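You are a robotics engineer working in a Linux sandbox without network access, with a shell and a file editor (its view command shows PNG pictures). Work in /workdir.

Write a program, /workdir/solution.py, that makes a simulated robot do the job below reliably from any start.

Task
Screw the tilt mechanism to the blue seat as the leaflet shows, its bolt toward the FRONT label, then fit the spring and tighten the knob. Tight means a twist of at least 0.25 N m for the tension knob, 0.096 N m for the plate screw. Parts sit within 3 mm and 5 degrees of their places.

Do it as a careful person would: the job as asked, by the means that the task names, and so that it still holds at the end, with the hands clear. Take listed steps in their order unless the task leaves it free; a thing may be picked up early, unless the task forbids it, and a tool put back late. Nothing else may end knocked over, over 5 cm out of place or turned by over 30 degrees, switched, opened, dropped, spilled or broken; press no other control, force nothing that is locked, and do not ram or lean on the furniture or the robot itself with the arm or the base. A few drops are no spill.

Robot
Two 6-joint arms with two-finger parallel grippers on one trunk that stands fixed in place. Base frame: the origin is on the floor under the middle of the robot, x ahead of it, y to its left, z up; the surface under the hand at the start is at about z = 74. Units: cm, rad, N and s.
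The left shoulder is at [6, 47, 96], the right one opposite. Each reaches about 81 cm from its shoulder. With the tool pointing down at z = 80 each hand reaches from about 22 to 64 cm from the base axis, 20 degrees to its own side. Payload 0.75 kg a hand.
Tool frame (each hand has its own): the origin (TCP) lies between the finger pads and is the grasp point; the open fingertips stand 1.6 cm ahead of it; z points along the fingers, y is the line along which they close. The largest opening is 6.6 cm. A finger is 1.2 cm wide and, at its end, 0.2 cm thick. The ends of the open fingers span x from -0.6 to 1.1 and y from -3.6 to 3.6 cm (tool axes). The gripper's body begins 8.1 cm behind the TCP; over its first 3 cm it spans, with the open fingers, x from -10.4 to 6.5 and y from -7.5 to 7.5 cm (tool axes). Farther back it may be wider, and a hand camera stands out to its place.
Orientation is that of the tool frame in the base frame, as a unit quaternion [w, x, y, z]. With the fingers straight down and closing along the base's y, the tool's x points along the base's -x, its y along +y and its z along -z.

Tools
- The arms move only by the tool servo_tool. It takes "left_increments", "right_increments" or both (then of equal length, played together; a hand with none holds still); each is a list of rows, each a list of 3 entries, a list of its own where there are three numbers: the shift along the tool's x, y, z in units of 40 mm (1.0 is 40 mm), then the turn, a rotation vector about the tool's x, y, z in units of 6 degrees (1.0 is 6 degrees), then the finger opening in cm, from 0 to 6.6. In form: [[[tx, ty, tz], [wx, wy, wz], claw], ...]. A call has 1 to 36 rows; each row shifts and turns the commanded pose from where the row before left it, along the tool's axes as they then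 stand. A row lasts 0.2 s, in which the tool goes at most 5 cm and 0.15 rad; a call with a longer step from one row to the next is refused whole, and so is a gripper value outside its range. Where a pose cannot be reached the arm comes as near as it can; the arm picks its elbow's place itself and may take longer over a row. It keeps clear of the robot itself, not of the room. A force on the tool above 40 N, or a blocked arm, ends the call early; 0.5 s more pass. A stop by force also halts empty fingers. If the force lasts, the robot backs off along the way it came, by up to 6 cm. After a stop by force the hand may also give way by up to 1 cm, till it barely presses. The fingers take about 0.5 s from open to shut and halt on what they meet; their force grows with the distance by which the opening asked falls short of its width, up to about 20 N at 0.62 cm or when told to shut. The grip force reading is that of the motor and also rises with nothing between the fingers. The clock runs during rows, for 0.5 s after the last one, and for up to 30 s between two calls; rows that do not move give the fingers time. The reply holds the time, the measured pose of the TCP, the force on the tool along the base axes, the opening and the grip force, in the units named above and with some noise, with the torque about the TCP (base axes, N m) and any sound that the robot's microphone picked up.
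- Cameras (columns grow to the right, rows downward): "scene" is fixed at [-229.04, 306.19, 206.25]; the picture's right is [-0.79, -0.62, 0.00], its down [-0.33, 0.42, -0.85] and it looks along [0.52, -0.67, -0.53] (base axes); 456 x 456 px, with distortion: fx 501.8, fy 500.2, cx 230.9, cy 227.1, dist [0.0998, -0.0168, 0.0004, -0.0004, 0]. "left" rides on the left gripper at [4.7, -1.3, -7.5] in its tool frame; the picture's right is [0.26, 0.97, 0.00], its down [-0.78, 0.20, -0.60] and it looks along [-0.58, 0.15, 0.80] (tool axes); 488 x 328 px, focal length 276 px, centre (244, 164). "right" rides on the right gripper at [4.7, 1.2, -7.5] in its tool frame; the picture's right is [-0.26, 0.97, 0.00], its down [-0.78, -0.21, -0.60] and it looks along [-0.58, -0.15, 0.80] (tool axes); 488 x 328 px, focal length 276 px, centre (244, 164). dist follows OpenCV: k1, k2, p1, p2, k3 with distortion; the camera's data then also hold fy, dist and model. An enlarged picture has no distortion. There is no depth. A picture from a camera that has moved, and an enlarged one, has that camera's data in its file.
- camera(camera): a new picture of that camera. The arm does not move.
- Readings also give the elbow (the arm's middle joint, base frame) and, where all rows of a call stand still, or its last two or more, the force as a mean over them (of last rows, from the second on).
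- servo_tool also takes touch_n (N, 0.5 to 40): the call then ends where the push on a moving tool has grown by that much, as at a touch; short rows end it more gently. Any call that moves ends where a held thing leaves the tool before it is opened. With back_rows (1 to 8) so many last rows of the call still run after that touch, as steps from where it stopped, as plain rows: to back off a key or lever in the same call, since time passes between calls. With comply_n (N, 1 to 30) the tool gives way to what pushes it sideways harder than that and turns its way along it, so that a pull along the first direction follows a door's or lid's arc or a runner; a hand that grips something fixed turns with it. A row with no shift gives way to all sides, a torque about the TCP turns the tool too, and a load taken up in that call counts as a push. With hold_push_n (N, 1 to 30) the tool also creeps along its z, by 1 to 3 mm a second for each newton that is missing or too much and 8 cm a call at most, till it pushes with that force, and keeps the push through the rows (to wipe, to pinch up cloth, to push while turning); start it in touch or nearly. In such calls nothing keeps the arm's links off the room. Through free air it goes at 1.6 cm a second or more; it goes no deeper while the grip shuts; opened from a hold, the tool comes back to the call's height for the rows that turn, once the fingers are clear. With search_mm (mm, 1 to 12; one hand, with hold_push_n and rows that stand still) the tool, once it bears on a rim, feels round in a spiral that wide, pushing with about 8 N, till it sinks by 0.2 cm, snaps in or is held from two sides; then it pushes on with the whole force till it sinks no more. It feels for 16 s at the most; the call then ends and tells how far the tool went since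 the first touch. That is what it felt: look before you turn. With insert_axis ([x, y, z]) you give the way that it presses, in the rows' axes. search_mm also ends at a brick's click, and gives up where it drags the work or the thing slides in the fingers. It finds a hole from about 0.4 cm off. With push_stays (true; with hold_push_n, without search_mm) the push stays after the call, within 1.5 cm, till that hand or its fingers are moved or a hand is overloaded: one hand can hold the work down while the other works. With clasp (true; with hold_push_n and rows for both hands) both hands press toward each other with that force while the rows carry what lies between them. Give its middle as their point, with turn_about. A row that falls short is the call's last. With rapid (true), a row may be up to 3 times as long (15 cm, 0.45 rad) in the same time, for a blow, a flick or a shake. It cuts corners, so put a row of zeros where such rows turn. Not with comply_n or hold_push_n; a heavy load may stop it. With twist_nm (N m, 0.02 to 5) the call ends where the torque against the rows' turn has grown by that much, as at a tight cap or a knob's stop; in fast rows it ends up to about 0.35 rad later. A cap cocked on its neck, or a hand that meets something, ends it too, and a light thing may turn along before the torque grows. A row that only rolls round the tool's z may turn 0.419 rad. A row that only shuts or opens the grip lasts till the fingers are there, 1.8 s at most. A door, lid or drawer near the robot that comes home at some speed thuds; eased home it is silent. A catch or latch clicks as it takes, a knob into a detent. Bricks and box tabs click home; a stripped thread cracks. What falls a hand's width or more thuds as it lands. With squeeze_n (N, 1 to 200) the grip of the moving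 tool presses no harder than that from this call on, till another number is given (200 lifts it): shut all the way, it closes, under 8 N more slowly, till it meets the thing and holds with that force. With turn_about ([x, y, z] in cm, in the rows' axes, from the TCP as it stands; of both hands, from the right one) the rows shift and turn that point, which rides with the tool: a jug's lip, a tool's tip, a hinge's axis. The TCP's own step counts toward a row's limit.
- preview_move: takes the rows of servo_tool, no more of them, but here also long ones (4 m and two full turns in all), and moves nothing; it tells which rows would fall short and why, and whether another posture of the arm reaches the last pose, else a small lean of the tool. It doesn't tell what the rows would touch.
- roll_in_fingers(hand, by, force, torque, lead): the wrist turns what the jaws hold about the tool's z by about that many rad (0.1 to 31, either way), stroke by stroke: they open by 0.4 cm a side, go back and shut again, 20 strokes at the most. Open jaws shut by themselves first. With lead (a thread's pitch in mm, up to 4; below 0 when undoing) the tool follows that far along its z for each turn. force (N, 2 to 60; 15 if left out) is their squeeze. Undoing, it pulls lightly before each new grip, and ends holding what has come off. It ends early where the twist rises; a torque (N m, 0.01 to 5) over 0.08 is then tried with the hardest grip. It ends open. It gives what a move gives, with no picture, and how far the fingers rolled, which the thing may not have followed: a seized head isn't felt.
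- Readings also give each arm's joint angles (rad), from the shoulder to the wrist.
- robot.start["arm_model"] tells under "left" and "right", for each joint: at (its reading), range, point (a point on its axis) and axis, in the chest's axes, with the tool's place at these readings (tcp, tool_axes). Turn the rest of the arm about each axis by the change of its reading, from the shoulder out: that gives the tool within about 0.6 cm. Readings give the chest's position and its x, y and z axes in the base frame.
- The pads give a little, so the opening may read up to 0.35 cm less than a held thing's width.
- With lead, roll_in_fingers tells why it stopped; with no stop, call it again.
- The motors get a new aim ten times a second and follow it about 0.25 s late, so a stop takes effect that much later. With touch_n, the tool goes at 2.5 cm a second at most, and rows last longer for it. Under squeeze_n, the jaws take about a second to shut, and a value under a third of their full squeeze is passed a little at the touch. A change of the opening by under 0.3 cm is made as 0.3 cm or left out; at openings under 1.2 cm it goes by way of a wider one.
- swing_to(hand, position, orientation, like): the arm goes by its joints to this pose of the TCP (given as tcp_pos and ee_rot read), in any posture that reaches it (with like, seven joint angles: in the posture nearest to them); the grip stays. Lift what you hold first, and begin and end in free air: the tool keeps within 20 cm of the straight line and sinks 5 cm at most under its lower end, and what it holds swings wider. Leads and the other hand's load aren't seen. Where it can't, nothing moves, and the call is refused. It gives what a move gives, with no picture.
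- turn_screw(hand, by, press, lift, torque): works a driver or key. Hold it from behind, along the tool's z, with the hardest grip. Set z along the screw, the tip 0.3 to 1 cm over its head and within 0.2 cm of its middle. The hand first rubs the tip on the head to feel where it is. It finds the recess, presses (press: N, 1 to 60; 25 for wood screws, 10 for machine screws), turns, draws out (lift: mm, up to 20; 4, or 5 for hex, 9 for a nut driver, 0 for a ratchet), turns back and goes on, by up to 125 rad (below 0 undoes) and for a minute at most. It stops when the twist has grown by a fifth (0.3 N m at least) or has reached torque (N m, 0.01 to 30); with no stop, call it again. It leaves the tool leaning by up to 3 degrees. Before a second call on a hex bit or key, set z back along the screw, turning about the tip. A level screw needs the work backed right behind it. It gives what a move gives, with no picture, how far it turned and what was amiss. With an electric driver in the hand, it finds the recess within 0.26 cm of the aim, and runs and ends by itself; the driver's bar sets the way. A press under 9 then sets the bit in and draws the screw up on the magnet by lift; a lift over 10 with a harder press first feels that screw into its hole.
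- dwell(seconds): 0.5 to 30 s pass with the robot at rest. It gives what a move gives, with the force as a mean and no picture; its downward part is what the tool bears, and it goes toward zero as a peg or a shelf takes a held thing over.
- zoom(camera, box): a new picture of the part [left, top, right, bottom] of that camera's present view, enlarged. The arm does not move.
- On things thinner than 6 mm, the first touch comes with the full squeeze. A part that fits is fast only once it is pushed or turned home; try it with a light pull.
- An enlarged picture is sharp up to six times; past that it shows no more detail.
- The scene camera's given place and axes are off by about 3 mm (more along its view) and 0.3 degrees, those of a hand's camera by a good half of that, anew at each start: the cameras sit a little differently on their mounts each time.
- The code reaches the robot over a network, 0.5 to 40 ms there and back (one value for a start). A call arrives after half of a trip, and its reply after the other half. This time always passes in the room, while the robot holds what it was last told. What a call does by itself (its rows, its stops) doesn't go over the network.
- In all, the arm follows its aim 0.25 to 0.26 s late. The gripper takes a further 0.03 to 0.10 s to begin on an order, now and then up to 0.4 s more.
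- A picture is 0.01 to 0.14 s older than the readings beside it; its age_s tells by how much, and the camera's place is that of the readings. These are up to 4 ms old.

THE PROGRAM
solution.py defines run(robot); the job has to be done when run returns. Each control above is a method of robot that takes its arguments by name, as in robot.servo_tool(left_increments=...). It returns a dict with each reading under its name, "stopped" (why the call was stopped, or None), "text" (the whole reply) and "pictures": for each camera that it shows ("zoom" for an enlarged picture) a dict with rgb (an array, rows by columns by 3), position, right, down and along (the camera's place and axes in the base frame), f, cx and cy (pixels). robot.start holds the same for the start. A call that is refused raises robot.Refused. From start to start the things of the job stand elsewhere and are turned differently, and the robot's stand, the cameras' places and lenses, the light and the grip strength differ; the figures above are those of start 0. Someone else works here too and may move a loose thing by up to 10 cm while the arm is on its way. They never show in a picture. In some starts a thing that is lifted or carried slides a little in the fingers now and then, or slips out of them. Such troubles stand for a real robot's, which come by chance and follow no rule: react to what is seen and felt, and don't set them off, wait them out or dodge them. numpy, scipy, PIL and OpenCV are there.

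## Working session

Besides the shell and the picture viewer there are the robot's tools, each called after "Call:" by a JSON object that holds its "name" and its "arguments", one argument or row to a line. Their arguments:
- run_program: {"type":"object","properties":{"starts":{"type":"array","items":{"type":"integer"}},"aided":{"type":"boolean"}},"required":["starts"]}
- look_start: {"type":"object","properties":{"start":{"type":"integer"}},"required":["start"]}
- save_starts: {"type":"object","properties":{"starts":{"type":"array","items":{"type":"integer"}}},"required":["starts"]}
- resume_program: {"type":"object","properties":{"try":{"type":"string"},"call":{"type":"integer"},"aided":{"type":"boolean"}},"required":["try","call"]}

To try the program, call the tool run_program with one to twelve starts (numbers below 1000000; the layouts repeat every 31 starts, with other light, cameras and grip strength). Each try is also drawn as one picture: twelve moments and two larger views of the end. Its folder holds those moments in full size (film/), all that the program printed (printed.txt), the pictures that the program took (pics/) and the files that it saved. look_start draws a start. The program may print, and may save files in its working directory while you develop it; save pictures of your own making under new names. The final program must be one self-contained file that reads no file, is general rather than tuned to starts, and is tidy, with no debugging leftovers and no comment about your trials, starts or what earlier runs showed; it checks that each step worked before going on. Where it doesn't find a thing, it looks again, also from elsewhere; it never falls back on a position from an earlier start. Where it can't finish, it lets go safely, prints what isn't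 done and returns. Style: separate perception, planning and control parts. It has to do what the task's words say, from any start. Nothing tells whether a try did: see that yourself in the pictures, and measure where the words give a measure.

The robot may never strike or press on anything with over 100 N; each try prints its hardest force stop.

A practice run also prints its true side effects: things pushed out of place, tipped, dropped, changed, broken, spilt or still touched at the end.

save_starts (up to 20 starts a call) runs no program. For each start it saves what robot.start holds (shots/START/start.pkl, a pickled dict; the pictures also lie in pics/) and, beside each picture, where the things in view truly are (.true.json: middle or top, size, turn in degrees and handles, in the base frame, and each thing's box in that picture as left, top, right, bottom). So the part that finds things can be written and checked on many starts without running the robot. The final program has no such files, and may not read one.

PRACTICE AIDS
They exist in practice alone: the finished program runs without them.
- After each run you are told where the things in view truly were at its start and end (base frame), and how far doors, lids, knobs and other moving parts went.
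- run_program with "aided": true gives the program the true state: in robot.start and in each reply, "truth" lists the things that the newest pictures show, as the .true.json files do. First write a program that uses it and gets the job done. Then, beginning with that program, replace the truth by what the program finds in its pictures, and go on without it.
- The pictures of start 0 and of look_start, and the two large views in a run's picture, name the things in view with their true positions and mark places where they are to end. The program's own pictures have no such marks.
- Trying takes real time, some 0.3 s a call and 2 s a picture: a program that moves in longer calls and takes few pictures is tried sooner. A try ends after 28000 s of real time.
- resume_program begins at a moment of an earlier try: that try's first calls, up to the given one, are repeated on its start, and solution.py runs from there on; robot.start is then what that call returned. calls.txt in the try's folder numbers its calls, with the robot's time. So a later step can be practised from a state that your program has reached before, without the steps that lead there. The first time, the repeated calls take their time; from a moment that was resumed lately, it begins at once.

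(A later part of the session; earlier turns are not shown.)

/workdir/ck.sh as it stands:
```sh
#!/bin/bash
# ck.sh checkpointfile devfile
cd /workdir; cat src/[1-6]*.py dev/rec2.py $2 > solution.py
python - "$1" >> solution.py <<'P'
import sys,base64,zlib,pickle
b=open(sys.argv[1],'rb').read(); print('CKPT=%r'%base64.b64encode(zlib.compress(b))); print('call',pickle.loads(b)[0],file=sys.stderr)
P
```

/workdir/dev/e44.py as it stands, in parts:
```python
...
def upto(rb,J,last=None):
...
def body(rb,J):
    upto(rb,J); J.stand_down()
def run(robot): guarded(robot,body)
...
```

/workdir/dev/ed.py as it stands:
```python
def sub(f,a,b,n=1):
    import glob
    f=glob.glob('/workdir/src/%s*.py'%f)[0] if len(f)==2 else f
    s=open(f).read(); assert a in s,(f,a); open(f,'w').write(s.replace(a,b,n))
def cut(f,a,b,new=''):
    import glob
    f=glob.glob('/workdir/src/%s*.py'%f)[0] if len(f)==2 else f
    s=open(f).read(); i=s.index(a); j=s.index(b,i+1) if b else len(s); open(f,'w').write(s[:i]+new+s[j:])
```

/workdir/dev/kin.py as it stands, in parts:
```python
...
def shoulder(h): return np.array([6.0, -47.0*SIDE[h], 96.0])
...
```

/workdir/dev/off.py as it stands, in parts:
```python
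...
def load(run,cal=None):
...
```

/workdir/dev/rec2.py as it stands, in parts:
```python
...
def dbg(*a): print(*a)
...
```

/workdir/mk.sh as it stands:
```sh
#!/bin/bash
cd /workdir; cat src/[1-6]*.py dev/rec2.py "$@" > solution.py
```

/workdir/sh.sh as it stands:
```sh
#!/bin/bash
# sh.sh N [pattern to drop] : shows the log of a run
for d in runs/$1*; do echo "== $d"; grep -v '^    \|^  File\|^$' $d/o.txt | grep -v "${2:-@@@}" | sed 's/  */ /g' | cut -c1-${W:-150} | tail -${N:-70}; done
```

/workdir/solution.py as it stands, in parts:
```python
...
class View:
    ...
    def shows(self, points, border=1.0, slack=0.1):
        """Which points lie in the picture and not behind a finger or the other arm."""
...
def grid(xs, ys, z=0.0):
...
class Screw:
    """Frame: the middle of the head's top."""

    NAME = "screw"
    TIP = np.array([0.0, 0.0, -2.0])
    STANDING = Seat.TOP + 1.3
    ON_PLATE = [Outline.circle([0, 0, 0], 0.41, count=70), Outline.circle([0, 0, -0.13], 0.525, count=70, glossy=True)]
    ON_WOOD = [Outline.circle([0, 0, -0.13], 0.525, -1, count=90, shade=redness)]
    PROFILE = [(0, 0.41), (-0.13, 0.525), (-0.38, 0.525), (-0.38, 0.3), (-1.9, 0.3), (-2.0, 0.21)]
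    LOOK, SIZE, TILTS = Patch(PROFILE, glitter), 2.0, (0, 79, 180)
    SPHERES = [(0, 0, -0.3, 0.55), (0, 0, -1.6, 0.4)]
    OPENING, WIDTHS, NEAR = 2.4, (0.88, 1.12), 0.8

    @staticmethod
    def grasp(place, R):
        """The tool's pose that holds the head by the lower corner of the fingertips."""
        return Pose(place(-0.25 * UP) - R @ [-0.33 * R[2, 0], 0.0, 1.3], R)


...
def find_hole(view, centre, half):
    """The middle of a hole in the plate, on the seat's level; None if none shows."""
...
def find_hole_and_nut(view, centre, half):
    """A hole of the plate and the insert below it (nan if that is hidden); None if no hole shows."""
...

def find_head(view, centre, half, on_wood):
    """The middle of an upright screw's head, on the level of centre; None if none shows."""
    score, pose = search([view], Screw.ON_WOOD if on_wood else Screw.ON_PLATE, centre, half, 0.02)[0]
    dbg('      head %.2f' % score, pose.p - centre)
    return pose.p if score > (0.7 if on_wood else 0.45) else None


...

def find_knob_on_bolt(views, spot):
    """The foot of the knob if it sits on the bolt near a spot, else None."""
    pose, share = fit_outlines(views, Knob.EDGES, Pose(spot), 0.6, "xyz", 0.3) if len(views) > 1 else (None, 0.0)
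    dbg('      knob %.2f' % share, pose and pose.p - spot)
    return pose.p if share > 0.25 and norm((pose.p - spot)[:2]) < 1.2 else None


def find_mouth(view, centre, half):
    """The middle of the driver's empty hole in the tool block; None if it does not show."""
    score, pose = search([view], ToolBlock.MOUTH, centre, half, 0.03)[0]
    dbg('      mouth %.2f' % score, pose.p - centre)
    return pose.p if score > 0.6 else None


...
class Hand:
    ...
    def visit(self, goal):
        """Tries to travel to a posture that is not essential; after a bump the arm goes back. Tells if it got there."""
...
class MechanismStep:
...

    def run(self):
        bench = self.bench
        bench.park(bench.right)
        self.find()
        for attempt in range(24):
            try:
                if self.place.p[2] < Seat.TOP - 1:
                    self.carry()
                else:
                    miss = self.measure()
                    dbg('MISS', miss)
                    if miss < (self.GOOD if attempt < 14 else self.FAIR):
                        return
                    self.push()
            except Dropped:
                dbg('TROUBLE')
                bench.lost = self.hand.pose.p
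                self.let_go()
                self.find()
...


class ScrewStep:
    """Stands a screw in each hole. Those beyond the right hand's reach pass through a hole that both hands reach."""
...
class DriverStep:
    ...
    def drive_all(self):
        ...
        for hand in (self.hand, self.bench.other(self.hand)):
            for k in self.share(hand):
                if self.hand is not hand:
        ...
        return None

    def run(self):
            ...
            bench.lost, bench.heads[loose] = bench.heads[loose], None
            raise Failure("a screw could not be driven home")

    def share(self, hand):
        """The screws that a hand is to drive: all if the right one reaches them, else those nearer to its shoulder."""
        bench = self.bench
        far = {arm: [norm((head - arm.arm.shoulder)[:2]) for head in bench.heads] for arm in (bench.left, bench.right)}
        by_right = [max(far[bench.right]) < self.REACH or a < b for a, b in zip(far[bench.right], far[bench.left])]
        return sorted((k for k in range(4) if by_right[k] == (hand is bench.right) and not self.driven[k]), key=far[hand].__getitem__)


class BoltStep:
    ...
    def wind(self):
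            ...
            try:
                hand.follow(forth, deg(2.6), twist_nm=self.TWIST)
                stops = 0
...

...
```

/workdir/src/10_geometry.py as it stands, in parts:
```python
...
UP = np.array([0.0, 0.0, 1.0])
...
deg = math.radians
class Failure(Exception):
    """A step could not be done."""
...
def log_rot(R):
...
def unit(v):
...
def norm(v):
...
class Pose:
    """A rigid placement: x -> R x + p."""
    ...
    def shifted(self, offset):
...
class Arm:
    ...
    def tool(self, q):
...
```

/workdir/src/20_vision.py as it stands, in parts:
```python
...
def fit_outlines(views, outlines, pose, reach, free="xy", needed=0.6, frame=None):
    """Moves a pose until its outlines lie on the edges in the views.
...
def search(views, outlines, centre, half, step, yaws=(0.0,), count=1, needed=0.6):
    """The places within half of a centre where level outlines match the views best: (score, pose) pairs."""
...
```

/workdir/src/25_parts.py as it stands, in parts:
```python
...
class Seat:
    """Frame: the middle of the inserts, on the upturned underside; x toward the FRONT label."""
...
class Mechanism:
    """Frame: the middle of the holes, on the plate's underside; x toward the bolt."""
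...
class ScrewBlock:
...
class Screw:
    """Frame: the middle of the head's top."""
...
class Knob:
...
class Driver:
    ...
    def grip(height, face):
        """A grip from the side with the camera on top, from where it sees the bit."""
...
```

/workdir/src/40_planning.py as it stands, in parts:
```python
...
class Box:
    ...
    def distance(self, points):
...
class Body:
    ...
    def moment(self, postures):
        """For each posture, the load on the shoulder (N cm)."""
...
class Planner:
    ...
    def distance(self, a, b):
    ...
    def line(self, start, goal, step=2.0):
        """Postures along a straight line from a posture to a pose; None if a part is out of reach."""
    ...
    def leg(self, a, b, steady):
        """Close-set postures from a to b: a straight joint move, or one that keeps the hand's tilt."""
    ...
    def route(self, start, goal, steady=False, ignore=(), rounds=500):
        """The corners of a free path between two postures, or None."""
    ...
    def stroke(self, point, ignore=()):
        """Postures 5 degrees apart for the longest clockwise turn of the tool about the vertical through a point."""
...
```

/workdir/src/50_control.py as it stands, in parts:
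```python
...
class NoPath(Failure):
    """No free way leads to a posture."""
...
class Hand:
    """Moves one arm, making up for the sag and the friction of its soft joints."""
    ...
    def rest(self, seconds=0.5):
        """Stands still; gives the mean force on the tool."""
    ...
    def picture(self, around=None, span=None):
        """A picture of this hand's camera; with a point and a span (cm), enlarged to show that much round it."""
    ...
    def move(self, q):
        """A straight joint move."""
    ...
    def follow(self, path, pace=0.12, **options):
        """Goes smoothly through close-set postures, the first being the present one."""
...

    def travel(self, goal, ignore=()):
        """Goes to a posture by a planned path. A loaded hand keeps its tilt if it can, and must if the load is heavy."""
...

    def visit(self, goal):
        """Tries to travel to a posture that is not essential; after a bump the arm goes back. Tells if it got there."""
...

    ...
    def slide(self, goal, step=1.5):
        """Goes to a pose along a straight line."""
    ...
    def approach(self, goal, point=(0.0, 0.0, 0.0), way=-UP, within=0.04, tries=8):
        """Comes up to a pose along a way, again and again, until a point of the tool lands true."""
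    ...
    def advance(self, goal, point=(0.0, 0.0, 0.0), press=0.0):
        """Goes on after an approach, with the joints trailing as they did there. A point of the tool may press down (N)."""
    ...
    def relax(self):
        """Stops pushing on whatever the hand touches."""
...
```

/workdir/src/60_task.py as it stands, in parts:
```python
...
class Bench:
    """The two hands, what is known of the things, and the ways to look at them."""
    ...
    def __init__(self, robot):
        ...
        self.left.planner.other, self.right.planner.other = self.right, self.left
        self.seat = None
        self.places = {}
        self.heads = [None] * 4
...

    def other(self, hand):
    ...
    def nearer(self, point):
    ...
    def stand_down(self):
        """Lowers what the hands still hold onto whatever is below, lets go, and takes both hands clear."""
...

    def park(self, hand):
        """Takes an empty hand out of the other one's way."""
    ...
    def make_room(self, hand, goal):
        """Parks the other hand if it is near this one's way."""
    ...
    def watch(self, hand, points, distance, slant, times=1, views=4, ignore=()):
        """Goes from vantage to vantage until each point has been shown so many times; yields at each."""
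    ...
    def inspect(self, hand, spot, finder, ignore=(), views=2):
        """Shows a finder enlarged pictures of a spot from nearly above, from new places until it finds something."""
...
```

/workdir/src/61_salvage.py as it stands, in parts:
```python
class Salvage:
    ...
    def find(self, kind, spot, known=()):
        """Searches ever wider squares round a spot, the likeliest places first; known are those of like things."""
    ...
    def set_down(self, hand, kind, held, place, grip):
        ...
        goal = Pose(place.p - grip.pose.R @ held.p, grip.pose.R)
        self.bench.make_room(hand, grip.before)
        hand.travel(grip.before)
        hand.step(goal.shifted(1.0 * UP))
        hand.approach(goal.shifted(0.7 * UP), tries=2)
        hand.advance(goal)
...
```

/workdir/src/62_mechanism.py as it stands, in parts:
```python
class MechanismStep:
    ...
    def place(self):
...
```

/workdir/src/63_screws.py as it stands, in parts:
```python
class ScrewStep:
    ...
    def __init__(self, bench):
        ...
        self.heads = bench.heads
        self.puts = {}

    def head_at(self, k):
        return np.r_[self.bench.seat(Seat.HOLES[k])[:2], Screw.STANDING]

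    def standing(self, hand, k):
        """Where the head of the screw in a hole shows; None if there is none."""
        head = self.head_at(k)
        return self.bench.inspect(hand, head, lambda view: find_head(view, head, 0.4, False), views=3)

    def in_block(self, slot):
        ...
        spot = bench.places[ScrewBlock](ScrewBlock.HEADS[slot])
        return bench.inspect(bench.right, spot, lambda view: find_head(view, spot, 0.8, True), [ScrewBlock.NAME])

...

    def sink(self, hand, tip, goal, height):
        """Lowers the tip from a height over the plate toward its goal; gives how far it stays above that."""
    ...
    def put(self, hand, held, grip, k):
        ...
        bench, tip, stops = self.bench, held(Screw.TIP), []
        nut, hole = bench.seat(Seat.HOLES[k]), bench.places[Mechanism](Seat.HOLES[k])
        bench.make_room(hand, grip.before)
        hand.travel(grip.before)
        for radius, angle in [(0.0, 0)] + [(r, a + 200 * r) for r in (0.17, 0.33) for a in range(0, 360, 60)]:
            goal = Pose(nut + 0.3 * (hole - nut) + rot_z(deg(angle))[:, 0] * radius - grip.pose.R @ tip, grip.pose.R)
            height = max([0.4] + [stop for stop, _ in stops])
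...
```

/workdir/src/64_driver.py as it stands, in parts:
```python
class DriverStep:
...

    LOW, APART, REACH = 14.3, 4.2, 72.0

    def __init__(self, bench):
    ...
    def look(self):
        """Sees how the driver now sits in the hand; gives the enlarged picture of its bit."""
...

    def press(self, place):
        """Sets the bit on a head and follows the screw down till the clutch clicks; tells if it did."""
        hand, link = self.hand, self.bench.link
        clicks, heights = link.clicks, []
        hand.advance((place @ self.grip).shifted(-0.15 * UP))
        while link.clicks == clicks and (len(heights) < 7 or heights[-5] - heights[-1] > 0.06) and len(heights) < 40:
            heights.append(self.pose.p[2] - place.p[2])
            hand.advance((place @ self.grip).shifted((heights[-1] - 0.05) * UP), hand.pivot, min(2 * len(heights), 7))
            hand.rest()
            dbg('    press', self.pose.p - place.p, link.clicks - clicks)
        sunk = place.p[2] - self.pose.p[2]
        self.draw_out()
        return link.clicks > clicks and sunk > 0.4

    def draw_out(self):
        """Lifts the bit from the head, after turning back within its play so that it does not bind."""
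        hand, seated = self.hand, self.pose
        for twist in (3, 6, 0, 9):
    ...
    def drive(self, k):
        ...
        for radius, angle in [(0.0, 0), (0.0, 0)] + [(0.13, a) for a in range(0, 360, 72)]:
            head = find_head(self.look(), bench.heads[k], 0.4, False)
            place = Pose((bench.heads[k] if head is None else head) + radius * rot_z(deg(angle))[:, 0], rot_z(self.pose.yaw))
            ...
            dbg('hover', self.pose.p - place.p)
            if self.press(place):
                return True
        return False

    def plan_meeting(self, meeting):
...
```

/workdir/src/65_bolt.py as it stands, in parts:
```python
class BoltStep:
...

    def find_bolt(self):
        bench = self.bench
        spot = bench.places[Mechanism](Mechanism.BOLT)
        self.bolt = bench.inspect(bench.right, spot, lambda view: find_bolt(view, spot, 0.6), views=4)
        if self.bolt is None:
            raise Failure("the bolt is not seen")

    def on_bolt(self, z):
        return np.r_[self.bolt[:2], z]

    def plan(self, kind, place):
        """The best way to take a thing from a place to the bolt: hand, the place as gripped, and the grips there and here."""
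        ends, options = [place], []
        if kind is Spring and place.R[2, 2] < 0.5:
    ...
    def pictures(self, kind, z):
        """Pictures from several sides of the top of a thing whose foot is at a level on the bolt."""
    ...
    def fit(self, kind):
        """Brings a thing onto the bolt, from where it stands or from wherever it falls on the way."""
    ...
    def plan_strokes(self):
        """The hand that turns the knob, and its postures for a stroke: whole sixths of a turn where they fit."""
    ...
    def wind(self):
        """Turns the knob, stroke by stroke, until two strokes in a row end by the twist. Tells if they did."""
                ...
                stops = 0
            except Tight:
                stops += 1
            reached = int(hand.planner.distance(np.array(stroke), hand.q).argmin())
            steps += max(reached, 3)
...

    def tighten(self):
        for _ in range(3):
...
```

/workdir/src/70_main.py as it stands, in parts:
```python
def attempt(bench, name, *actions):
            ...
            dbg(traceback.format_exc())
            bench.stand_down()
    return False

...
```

```bash
cd /workdir && python - <<'E'
exec(open('dev/ed.py').read())
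cut('30','def find_head(','def find_bolt(','''def find_head(view, outlines, centre, half, least):
    """The middle of an upright screw's head, on the level of centre; None if none shows with the least score."""
    score, pose = search([view], outlines, centre, half, 0.02)[0]
    dbg('      head %.2f' % score, pose.p - centre)
    return pose.p if score > least else None


''')
cut('30','def find_knob_on_bolt(','def find_mouth(','''def find_knob_on_bolt(views, spot):
    """The foot of the knob if it sits on the bolt near a spot, else None."""
    if len(views) < 2:
        return None
    guesses = [Pose(spot), search(views, Knob.EDGES, spot, 1.5, Knob.STEP, needed=0.3)[0][1]]
    pose, share = max((fit_outlines(views, Knob.EDGES, guess, 0.6, "xyz", 0.3) for guess in guesses), key=lambda fit: fit[1])
    dbg('      knob %.2f' % share, pose and pose.p - spot)
    return pose.p if share > 0.25 and norm((pose.p - spot)[:2]) < 1.6 else None


''')
sub('63','''        self.puts = {}

    def head_at(self, k):
        return np.r_[self.bench.seat(Seat.HOLES[k])[:2], Screw.STANDING]
''','''        self.puts = {}
        self.drift = np.zeros((4, 3))   # by how much each hole was last seen off its noted place

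    def head_at(self, k):
        return np.r_[(self.bench.seat(Seat.HOLES[k]) + self.drift[k])[:2], Screw.STANDING]
''')
sub('63','find_head(view, head, 0.4, False)','find_head(view, Screw.ON_PLATE, head, 0.5, 0.58)')
sub('63','''        return bench.inspect(bench.right, spot, lambda view: find_head(view, spot, 0.8, True), [ScrewBlock.NAME])''',
'''        return bench.inspect(bench.right, spot, lambda view: find_head(view, Screw.ON_WOOD, spot, 0.8, 0.7), [ScrewBlock.NAME])''')
sub('63','''    def sink(self,''','''    def target(self, hand, k):
        """Where a screw's tip is to go: between the insert and the plate's hole, as that now shows to the hand."""
        nut, hole = self.bench.seat(Seat.HOLES[k]), self.bench.places[Mechanism](Seat.HOLES[k])
        view = hand.picture(hole + self.drift[k], 3.5)
        seen = find_hole(view, hole + self.drift[k], 0.6)
        dbg('   target', k, seen if seen is None else (seen - hole, nut - hole, find_hole_and_nut(view, seen, 0.1)[1] - seen), unit(view.pose.p - hole)[2].round(2))
        if seen is not None:
            self.drift[k] = seen - hole
        return nut + 0.3 * (hole - nut) + self.drift[k]

    def sink(self,''')
sub('63','''        nut, hole = bench.seat(Seat.HOLES[k]), bench.places[Mechanism](Seat.HOLES[k])
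        bench.make_room(hand, grip.before)
        hand.travel(grip.before)
''','''        bench.make_room(hand, grip.before)
        hand.travel(grip.before)
        target = self.target(hand, k)
''')
sub('63','Pose(nut + 0.3 * (hole - nut) + rot_z','Pose(target + rot_z')
# driver
cut('64','    def press(self','    def draw_out','''    def press(self, place):
        """Sets the bit on a head and follows it down. Gives how far it sank, and whether the clutch clicked."""
        hand, link = self.hand, self.bench.link
        clicks, depths = link.clicks, []
        hand.advance((place @ self.grip).shifted(-0.15 * UP))
        while link.clicks == clicks and (len(depths) < 7 or depths[-1] - depths[-5] > 0.06) and len(depths) < 40:
            depths.append(place.p[2] - self.pose.p[2])
            if depths[-1] > self.EMPTY:
                break
            hand.advance((place @ self.grip).shifted(-(depths[-1] + 0.05) * UP), hand.pivot, min(2 * len(depths), 7))
            hand.rest()
            dbg('    press', self.pose.p - place.p, link.clicks - clicks)
        sunk = place.p[2] - self.pose.p[2]
        self.draw_out()
        return sunk, link.clicks > clicks

''')
sub('64','find_head(self.look(), bench.heads[k], 0.4, False)','find_head(self.look(), Screw.ON_PLATE, bench.heads[k], 0.5, 0.45)')
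sub('64','''            if self.press(place):
                return True
        return False
''','''            sunk, clicked = self.press(place)
            if sunk > self.EMPTY or (clicked and sunk > 0.3):
                return sunk < self.EMPTY
        return False
''')
sub('64','''    LOW, APART, REACH = 14.3, 4.2, 72.0
''','''    LOW, APART = 14.3, 4.2   # how high the driver is gripped, and how far apart two hands grip it
    REACH = 72.0             # how far from its shoulder a hand drives screws
    EMPTY = 2.0              # a bit that sinks so far has met no screw
''')
# bolt
cut('65','    def find_bolt(self','    def on_bolt','''    def find_bolt(self):
        bench = self.bench
        for half in (0.6, 1.2, 0.8):
            spot = bench.places[Mechanism](Mechanism.BOLT)
            self.bolt = bench.inspect(bench.right, spot, lambda view: find_bolt(view, spot, half), views=4)
            if self.bolt is not None:
                return
            if half > 1:
                bench.find(bench.left, Mechanism, [bench.places[Mechanism].p], 10)
                bench.park(bench.left)
        raise Failure("the bolt is not seen")

''')
sub('65','''            except Tight:
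                stops += 1
''','''            except (Tight, Dropped) as end:
                stops += isinstance(end, Tight)
''')
cut('65','    def tighten(self',None,'''    def knob_level(self):
        """How high the knob's foot is on the bolt, whose place is noted anew."""
        for z in Knob.SEATED - Knob.TRAVEL * np.array([1.0, 0.3, 1.0]):
            foot = find_knob_on_bolt(self.pictures(Knob, z), self.on_bolt(z))
            if foot is not None:
                self.bolt = np.r_[foot[:2], self.bolt[2]]
                return foot[2]
        raise Failure("the knob is not seen on the bolt")

    def tighten(self):
        for _ in range(3):
            stopped = self.wind()
            if self.knob_level() < Knob.SEATED - 0.4 and stopped:
                return
        raise Failure("the knob is not tight")
''')
# travel
cut('50','    def travel(self','    def visit','''    def route(self, goal, ignore):
        """A free path to a posture, and whether it keeps the hand's tilt: a loaded hand does if it can, or if the load is heavy."""
        steady, heavy = len(self.body.load) > 0, self.body.weight > 5
        path = self.planner.route(self.q, goal, steady, ignore, 500 if heavy or not steady else 120)
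        if path is None and steady and not heavy:
            steady, path = False, self.planner.route(self.q, goal, False, ignore)
        if path is None:
            raise NoPath(f"no free path for the {self.name} hand")
        dbg('travel', steady, [self.arm.tool(q).p.round() for q in path]) if len(self.body.load) else 0
        return path, steady

    def swing(self, path):
        """Goes along a path by straight joint moves; tells if the shoulder kept up."""
        for a, b in zip(path, path[1:]):
            parts = math.ceil(max(self.planner.distance(a, b) / 45, np.abs(b - a).max() / 1.6, 0.1))
            for q in np.linspace(a, b, parts + 1)[1:]:
                self.move(q)
                if self.q[1] > q[1] + 0.06:
                    dbg('SHOULDER', self.q, q, self.body.moment(self.q))
                    self.relax()
                    return False
        return True

    def travel(self, goal, ignore=()):
        """Goes to a posture by a planned path."""
        self.bias *= 0.5
        for _ in range(4):
            path, steady = self.route(goal, ignore)
            if steady:
                for a, b in zip(path, path[1:]):
                    self.follow(self.planner.leg(a, b, steady))
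            if steady or self.swing(path):
                return
        raise NoPath(f"the {self.name} shoulder does not lift its load")

''')
E
grep -n "find_head" src/*.py | cut -c1-150
cat dev/e44.py - > dev/e50.py <<'E'
def body(rb,J):
    B=J.B; hand,stroke=B.plan_strokes(); begin=hand.arm.tool(stroke[0])
    B.knob_level(); hand,stroke=B.plan_strokes(); begin=hand.arm.tool(stroke[0])
    hand.grip(Hand.OPEN); hand.travel(hand.planner.line(stroke[0], begin.shifted(5 * UP))[-1]); hand.approach(begin.shifted(4.5 * UP), tries=3); hand.slide(begin, 0.8)
    print(hand.grip(0.0))
    fine=np.linspace(stroke[0],stroke[1],3)
    path=[a+(b-a)*t for a,b in zip(stroke,stroke[1:]) for t in (0,0.4,0.7)][:30]
    for a,b in zip(path,path[1:]):
        try: hand.follow([a,b],deg(1.0))
        except Failure as e: print(e)
        o=hand.link.reading; hand.picture()
        T=rb.log[-1][2].get('truth',[])
        print('%.1f'%np.degrees(log_rot(hand.pose.R@begin.R.T)[2]),o[hand.name+'_torque'],o[hand.name+'_force'],hand.gap,[(t['name'][:8],t.get('yaw'),t['centre'][:2]) for t in T if 'knob' in t['name'] or 'mech' in t['name']])
E
./ck.sh runs/098_start111/tight.ck dev/e50.py
```

```text
src/30_perception.py:60:def find_head(view, outlines, centre, half, least):
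src/63_screws.py:20:        return self.bench.inspect(hand, head, lambda view: find_head(view, Screw.ON_PLATE, head, 0.5, 0.58), views=3)
src/63_screws.py:26:        return bench.inspect(bench.right, spot, lambda view: find_head(view, Screw.ON_WOOD, spot, 0.8, 0.7), [ScrewBlock.NAME])
src/64_driver.py:201:            head = find_head(self.look(), Screw.ON_PLATE, bench.heads[k], 0.5, 0.45)call 1686
```

Call:
{"name": "resume_program", "arguments": {
  "try": "runs/098_start111",
  "call": 1686,
  "aided": true
}}

```text
start 111: the program ran to its end; ended at 2103 s after 30 calls; force stops 0; side effects: none; picture: runs/099_start111/film.png
truly, at the start (base frame, cm): blue typist seat middle [49.4, 6.2, 76.9], turned -92.0 degrees; tilt mechanism middle [48.1, 43.6, 78.9], turned -94.0 degrees; tension spring middle [41.7, -19.0, 76.0], turned -112.0 degrees; tension knob middle [38.3, -33.2, 76.4], turned 80.0 degrees; plate screw middle [30.0, -29.0, 76.2], turned -83.0 degrees; plate screw middle [30.5, -32.5, 76.2], turned -83.0 degrees; electric cross screwdriver middle [53.3, -31.6, 89.9], turned -118.0 degrees; way bar (green end pushed in: it drives in; red: o middle [52.9, -31.3, 84.8], slid to 0.5 (shut -0.5, open 0.5); cross screwdriver middle [57.4, -24.2, 84.1], turned -118.0 degrees; screw block middle [29.8, -27.2, 75.0], turned -83.0 degrees; tool block middle [55.4, -27.9, 77.5], turned -118.0 degrees
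truly, at the end (base frame, cm): blue typist seat middle [49.1, 4.8, 76.9], turned -101.0 degrees; tilt mechanism middle [54.3, 3.8, 84.7], turned -101.0 degrees; tension spring middle [48.1, -0.4, 85.9], turned -40.0 degrees; tension knob middle [48.0, -0.6, 87.7], turned -153.0 degrees; plate screw middle [39.2, 6.5, 80.2], turned 38.0 degrees; plate screw middle [54.4, -6.9, 79.5], turned 58.0 degrees; plate screw middle [43.8, 16.6, 79.5], turned -135.0 degrees; plate screw middle [58.5, 13.7, 79.5], turned -71.0 degrees; electric cross screwdriver middle [53.4, -31.4, 89.9], turned -105.0 degrees; screw block middle [29.6, -27.5, 75.0], turned -83.0 degrees; tool block middle [55.4, -27.9, 77.5], turned -118.0 degrees
truly, parts that move: way bar (green end pushed in: it drives in; red: o slides from -5 (shut) to 5 (open) mm: 5 at the start, 5 to 5 on the way, 5 at the end
Failure('the knob is not seen on the bolt')
```

```bash
cd /workdir; N=50 W=190 ./sh.sh 099
```

```text
== runs/099_start111
#1697 knob 0.63 [-0.983 -1.435 0.006]
#1707 knob 0.63 [-0.998 -1.452 -0.529]
#1716 knob 0.58 [-0.974 -1.453 -0.032]
#1716 Traceback (most recent call last):
<run_path>.Failure: the knob is not seen on the bolt
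#1716 real 27 s, 31 calls
```

```bash
cd /workdir && sed -i 's/norm((pose.p - spot)\[:2\]) < 1.6 else None/norm((pose.p - spot)[:2]) < 2.2 else None/' src/30_perception.py && ./ck.sh runs/098_start116/tight.ck dev/e50.py
```

```text
call 876
```

Call:
{"name": "resume_program", "arguments": {
  "try": "runs/098_start116",
  "call": 876,
  "aided": true
}}

```text
start 116: the program ran to its end; ended at 1354 s after 110 calls; force stops 0; side effects: ty knob is still touched; picture: runs/100_start116/film.png
truly, at the start (base frame, cm): blue typist seat middle [48.7, 3.2, 76.9], turned -90.0 degrees; tilt mechanism middle [54.5, 40.8, 78.9], turned -94.0 degrees; tension spring middle [41.7, -24.6, 76.0], turned -60.0 degrees; tension knob middle [42.3, -36.6, 76.4], turned 123.0 degrees; electric cross screwdriver middle [67.3, -31.3, 89.9], turned -62.0 degrees; cross screwdriver middle [63.4, -23.9, 84.1], turned -62.0 degrees; screw block middle [30.8, -26.0, 75.0], turned -101.0 degrees; way bar (green end pushed in: it drives in; red: o middle [66.9, -31.5, 84.8], slid to 0.5 (shut -0.5, open 0.5); electric cross screwdriver shaft middle [67.3, -31.3, 79.5], turned to 0.0 degrees (shut 0.0, open 360.0); tool block middle [65.3, -27.5, 77.5], turned -62.0 degrees
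truly, at the end (base frame, cm): blue typist seat middle [48.2, 2.5, 76.9], turned -93.0 degrees; tilt mechanism middle [53.5, 2.3, 84.7], turned -93.0 degrees; tension knob middle [47.9, -3.0, 87.7], turned -135.0 degrees; plate screw middle [41.3, 13.4, 79.5], turned 62.0 degrees; tool block middle [65.3, -27.5, 77.5], turned -62.0 degrees; screw block middle [30.7, -26.2, 75.0], turned -101.0 degrees; leaflet middle [82.0, 7.4, 87.3], turned -91.0 degrees
truly, parts that move: way bar (green end pushed in: it drives in; red: o slides from -5 (shut) to 5 (open) mm: 5 at the start, 5 to 5 on the way, 5 at the end; electric cross screwdriver shaft turns from 0 (shut) to 360 (open) degrees: 0 at the start, -9101.3 to 0.6 on the way, -9101.2 at the end
```

```bash
cd /workdir; N=50 W=190 ./sh.sh 100
```

```text
== runs/100_start116
#887 knob 0.55 [-0.055 -0.054 -0.036]
#899 5.27
#902 -1.7 [0.06, 0.01, 0.14] [8.6, 5.3, -1.3] 5.24 [('tilt mec', -90.0, [54.0, 3.2]), ('tension ', -127.0, [48.6, -2.3])]
#905 -3.1 [-0.06, 0.08, 0.21] [7.7, 5.8, -1.1] 5.23 [('tilt mec', -90.0, [54.0, 3.2]), ('tension ', -127.0, [48.6, -2.3])]
#908 -4.4 [-0.08, 0.05, 0.24] [6.4, 4.1, -0.5] 5.2 [('tilt mec', -90.0, [54.0, 3.2]), ('tension ', -127.0, [48.6, -2.3])]
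#911 -6.4 [-0.1, 0.2, 0.46] [11.3, 8.9, -2.1] 5.18 [('tilt mec', -90.0, [54.0, 3.2]), ('tension ', -127.0, [48.6, -2.3])]
#914 -7.4 [-0.11, 0.22, 0.48] [11.2, 8.2, -1.8] 5.18 [('tilt mec', -90.0, [54.0, 3.2]), ('tension ', -127.0, [48.6, -2.3])]
#917 -8.8 [-0.13, 0.27, 0.52] [9.6, 6.8, -2.7] 5.18 [('tilt mec', -90.0, [54.0, 3.2]), ('tension ', -128.0, [48.6, -2.3])]
#920 -10.0 [-0.07, 0.18, 0.57] [6.9, 5.2, -1.1] 5.18 [('tilt mec', -90.0, [54.0, 3.2]), ('tension ', -128.0, [48.6, -2.3])]
#923 -11.8 [-0.11, 0.23, 0.67] [9.4, 7.6, -2.0] 5.19 [('tilt mec', -90.0, [54.0, 3.2]), ('tension ', -128.0, [48.6, -2.3])]
#926 -12.9 [-0.15, 0.25, 0.74] [7.2, 5.1, -0.9] 5.2 [('tilt mec', -90.0, [54.0, 3.2]), ('tension ', -129.0, [48.6, -2.3])]
#929 -14.7 [-0.09, 0.3, 0.73] [6.6, 5.2, -1.7] 5.21 [('tilt mec', -90.0, [54.0, 3.2]), ('tension ', -129.0, [48.6, -2.3])]
#932 -16.2 [-0.01, -0.04, 0.51] [8.8, 5.7, -1.9] 5.22 [('tilt mec', -90.0, [54.0, 3.2]), ('tension ', -129.0, [48.6, -2.3])]
#935 -17.2 [0.04, 0.0, 0.62] [6.7, 5.5, -2.8] 5.22 [('tilt mec', -90.0, [54.0, 3.2]), ('tension ', -130.0, [48.6, -2.3])]
#938 -19.4 [-0.08, 0.03, 0.68] [7.8, 6.9, -2.0] 5.23 [('tilt mec', -90.0, [54.0, 3.2]), ('tension ', -130.0, [48.6, -2.3])]
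#941 -21.0 [-0.04, 0.08, 0.75] [10.6, 8.1, -2.6] 5.24 [('tilt mec', -90.0, [53.9, 3.1]), ('tension ', -131.0, [48.6, -2.3])]
#944 -22.6 [0.05, 0.05, 0.6] [8.6, 6.8, -2.5] 5.24 [('tilt mec', -90.0, [53.9, 3.1]), ('tension ', -131.0, [48.6, -2.3])]
#947 -24.9 [0.02, -0.14, 0.3] [9.7, 9.6, -3.7] 5.21 [('tilt mec', -90.0, [53.9, 3.1]), ('tension ', -131.0, [48.6, -2.3])]
#950 -26.8 [0.01, -0.04, 0.37] [9.9, 10.2, -3.3] 5.18 [('tilt mec', -91.0, [53.9, 3.0]), ('tension ', -132.0, [48.5, -2.4])]
#953 -28.8 [0.03, -0.27, 0.21] [9.2, 8.9, -5.7] 5.15 [('tilt mec', -91.0, [53.8, 2.9]), ('tension ', -132.0, [48.4, -2.5])]
#956 -30.3 [0.05, 0.1, 0.39] [9.2, 8.9, -3.0] 5.12 [('tilt mec', -91.0, [53.8, 2.9]), ('tension ', -132.0, [48.4, -2.5])]
#959 -31.6 [0.04, -0.04, 0.36] [9.3, 9.3, -2.5] 5.1 [('tilt mec', -91.0, [53.8, 2.8]), ('tension ', -132.0, [48.3, -2.5])]
#962 -33.5 [0.05, -0.07, 0.33] [9.9, 10.0, -3.8] 5.07 [('tilt mec', -91.0, [53.8, 2.8]), ('tension ', -133.0, [48.3, -2.6])]
#965 -35.0 [0.07, 0.0, 0.45] [10.0, 9.3, -2.8] 5.05 [('tilt mec', -92.0, [53.7, 2.7]), ('tension ', -133.0, [48.2, -2.7])]
#968 -36.8 [0.1, 0.08, 0.49] [8.9, 7.8, -3.1] 5.04 [('tilt mec', -92.0, [53.7, 2.6]), ('tension ', -133.0, [48.2, -2.7])]
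#971 -37.8 [0.0, 0.1, 0.55] [9.3, 8.8, -3.4] 5.04 [('tilt mec', -92.0, [53.7, 2.6]), ('tension ', -133.0, [48.2, -2.7])]
#974 -39.8 [0.05, 0.19, 0.69] [8.5, 8.7, -3.4] 5.03 [('tilt mec', -92.0, [53.6, 2.5]), ('tension ', -134.0, [48.1, -2.8])]
#977 -41.0 [0.05, 0.12, 0.63] [8.2, 9.1, -2.8] 5.04 [('tilt mec', -92.0, [53.6, 2.5]), ('tension ', -134.0, [48.1, -2.8])]
#980 -42.3 [0.0, 0.05, 0.66] [8.6, 8.0, -2.4] 5.05 [('tilt mec', -92.0, [53.6, 2.5]), ('tension ', -135.0, [48.1, -2.8])]
#983 -45.5 [0.14, -0.06, 0.37] [9.0, 8.2, -2.9] 4.97 [('tilt mec', -93.0, [53.5, 2.3]), ('tension ', -135.0, [48.0, -2.9])]
#986 -46.8 [-0.11, -0.11, 0.36] [7.6, 8.3, -3.4] 4.96 [('tilt mec', -93.0, [53.5, 2.3]), ('tension ', -135.0, [47.9, -3.0])]
#986 real 141 s, 111 calls
```

```bash
cd /workdir && grep -ho "twist_nm=[0-9.]*\|TWIST, TURNS = .*" runs/*/solution.py | sort | uniq -c; python - <<'E'
import pickle,glob,numpy as np,re
for d in sorted(glob.glob('runs/098_*')+glob.glob('runs/088_*')):
    L=pickle.load(open(d+'/log.pkl','rb'))
    st=[(i,kw,o) for i,(n,kw,o) in enumerate(L) if 'twist_nm' in kw]
    if not st: continue
    h='right' if 'right_increments' in st[0][1] else 'left'
    out=[]
    for i,kw,o in st:
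        if o['stopped']:
            m=re.search(r'row (\d+)',o['stopped']); out.append((m and m.group(1),len(kw[h+'_increments']),re.findall(r'[\d.]+ N m',o['stopped'])))
    tz=[o[h+'_torque'][2] for i,kw,o in st if not o['stopped']]
    print(d[5:],h,'grip',st[3][2][h+'_gripper_force'],'Tz %.2f..%.2f'%(min(tz),max(tz)),out[:4],[l.split()[2] for l in open(d+'/o.txt') if ' turned ' in l][-3:])
print([o['stopped'] for i,kw,o in st if o['stopped']][0])
E
```

```text
     45 TWIST, TURNS = 0.45, 8
     58 twist_nm=
088_start102 right grip 27.7 Tz 0.04..0.22 [('9', 36, []), ('9', 36, [])] ['2160', '2175', '2190']
088_start103 right grip 20.8 Tz 0.01..0.12 [('12', 36, []), ('13', 36, [])] ['2160', '2180', '2200']
088_start105 right grip 30.9 Tz 0.04..0.25 [('9', 36, []), ('12', 36, [])] ['2160', '2175', '2195']
088_start106 right grip 32.3 Tz -0.02..0.14 [('18', 36, []), ('4', 36, [])] ['2160', '2190', '2205']
088_start107 right grip 26.3 Tz 0.05..0.46 [('4', 36, []), ('24', 36, []), ('7', 36, []), ('9', 36, [])] ['2225', '15', '30']
088_start108 right grip 33.1 Tz 0.04..0.16 [('19', 36, []), ('5', 36, [])] ['2160', '2195', '2210']
098_start110 right grip 33.2 Tz 0.01..0.26 [('7', 36, []), ('4', 36, [])] ['2160', '2175', '2190']
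098_start111 right grip 19.8 Tz 0.04..0.18 [('13', 36, []), ('20', 36, []), ('7', 36, []), ('22', 36, [])] ['55', '15', '30']
098_start113 right grip 26.2 Tz 0.01..0.09 [('36', 36, []), ('5', 36, [])] ['2100', '2175', '2190']
098_start114 right grip 22.3 Tz 0.04..0.13 [('10', 36, []), ('4', 36, [])] ['2160', '2180', '2195']
098_start116 right grip 27.7 Tz 0.05..0.31 [('9', 36, []), ('8', 36, [])] ['2160', '2175', '2190']
098_start117 right grip 21.0 Tz 0.01..0.15 [('13', 36, []), ('4', 36, [])] ['2160', '2180', '2195']
098_start118 right grip 21.0 Tz 0.09..0.17 [('11', 29, []), ('4', 29, [])] ['2160', '2180', '2195']
098_start119 right grip 23.1 Tz 0.02..0.29 [('8', 36, []), ('8', 36, [])] ['2160', '2175', '2190']
098_start120 right grip 27.1 Tz -0.02..0.17 [('10', 28, []), ('10', 28, [])] ['2160', '2175', '2190']
098_start121 right grip 32.9 Tz 0.04..0.21 [('8', 36, []), ('5', 36, [])] ['2160', '2175', '2190']
098_start122 right grip 30.9 Tz 0.08..0.18 [('11', 29, []), ('3', 29, [])] ['2160', '2180', '2195']
098_start123 right grip 24.3 Tz 0.03..0.23 [('14', 36, []), ('3', 36, [])] ['2160', '2180', '2195']
stopped in row 14 (right hand): the torque grew by the amount asked; the commanded pose is now the measured one
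```

```bash
cd /workdir && python - <<'E'
exec(open('dev/ed.py').read())
sub('65','''    TWIST, TURNS = 0.45, 8
''','''    TWISTS = (0.42, 0.35)   # N m: what ends a stroke, and the next one that confirms it
    TURNS = 7
''')
sub('65','twist_nm=self.TWIST)','twist_nm=self.TWISTS[stops])')
sub('25','''    STANDING = Seat.TOP + 1.3
''','''    STANDING, SEATED = Seat.TOP + 1.3, Seat.TOP + 0.66
''')
sub('30','def find_bolt(','''def find_head_level(views, spot):
    """The level of a screw head's top at or above a spot, by pictures from several sides; None if none shows."""
    score, pose = max((search(views, Screw.ON_PLATE, spot + z * UP, 0.5, 0.03)[0] for z in np.arange(-0.2, 1.0, 0.1)),
                      key=lambda fit: fit[0])
    dbg('      level %.2f' % score, pose.p - spot)
    return pose.p[2] if score > 0.55 else None


def find_bolt(''')
sub('64','''    def run(self):
        bench, self.hand, loose''','''    def stands_proud(self, k):
        """Whether a screw's head is seen to stand above the plate."""
        spot = np.r_[self.bench.heads[k][:2], Screw.SEATED]
        hand = self.bench.nearer(spot)
        self.bench.park(self.bench.other(hand))
        views = [hand.picture(spot, 3.5) for _ in self.bench.watch(
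            hand, spot + grid([-1, 1], [-1, 1], 0.3), (15, 28), (deg(12), deg(40)), 3, 3)]
        level = find_head_level(views, spot) if len(views) > 1 else None
        return level is not None and level > Screw.SEATED + 0.35

    def run(self):
        bench, self.hand, loose''')
sub('64','''            raise Failure("a screw could not be driven home")
''','''            raise Failure("a screw could not be driven home")
        for k in (*self.share(bench.right, range(4)), *self.share(bench.left, range(4))):
            self.driven[k] = not self.stands_proud(k)
        if not all(self.driven):
            raise Failure("a screw stands proud of the plate")
''')
sub('64','''    def share(self, hand):
        """The screws that a hand is to drive: all if the right one reaches them, else those nearer to its shoulder."""''',
'''    def share(self, hand, screws):
        """Of some screws, those for a hand: all if the right one reaches them, else those nearer to its shoulder."""''')
sub('64','(k for k in range(4) if by_right[k] == (hand is bench.right) and not self.driven[k])','(k for k in screws if by_right[k] == (hand is bench.right))')
sub('64','for k in self.share(hand):','for k in self.share(hand, [k for k in range(4) if not self.driven[k]]):')
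sub('60','''        self.seat = None
''','''        self.starts = {hand: hand.q for hand in (self.right, self.left)}
        self.seat = None
''')
sub('60','''    def park(self, hand):''','''    def finish(self):
        """Ends with the hands empty, and back where they began."""
        self.stand_down()
        for hand, q in self.starts.items():
            with contextlib.suppress(Failure):
                hand.visit(q)

    def park(self, hand):''')
sub('70','''    bench.stand_down()
    if steps:''','''    bench.finish()
    if steps:''')
sub('dev/e44.py','upto(rb,J); J.stand_down()','upto(rb,J); J.finish()')
E
cat >> dev/rec2.py <<'E'
Bench.starts={}
ScrewStep.drift=np.zeros((4,3))
E
sed -n '/def make_room/,/def watch/p' src/60_task.py | head -3; ./mk.sh dev/e44.py && python -c "import ast;ast.parse(open('solution.py').read())"
```

```text
    def make_room(self, hand, goal):
        """Parks the other hand if it is near this one's way."""
        way, other = np.linspace(hand.q, goal, 8), self.other(hand)
```

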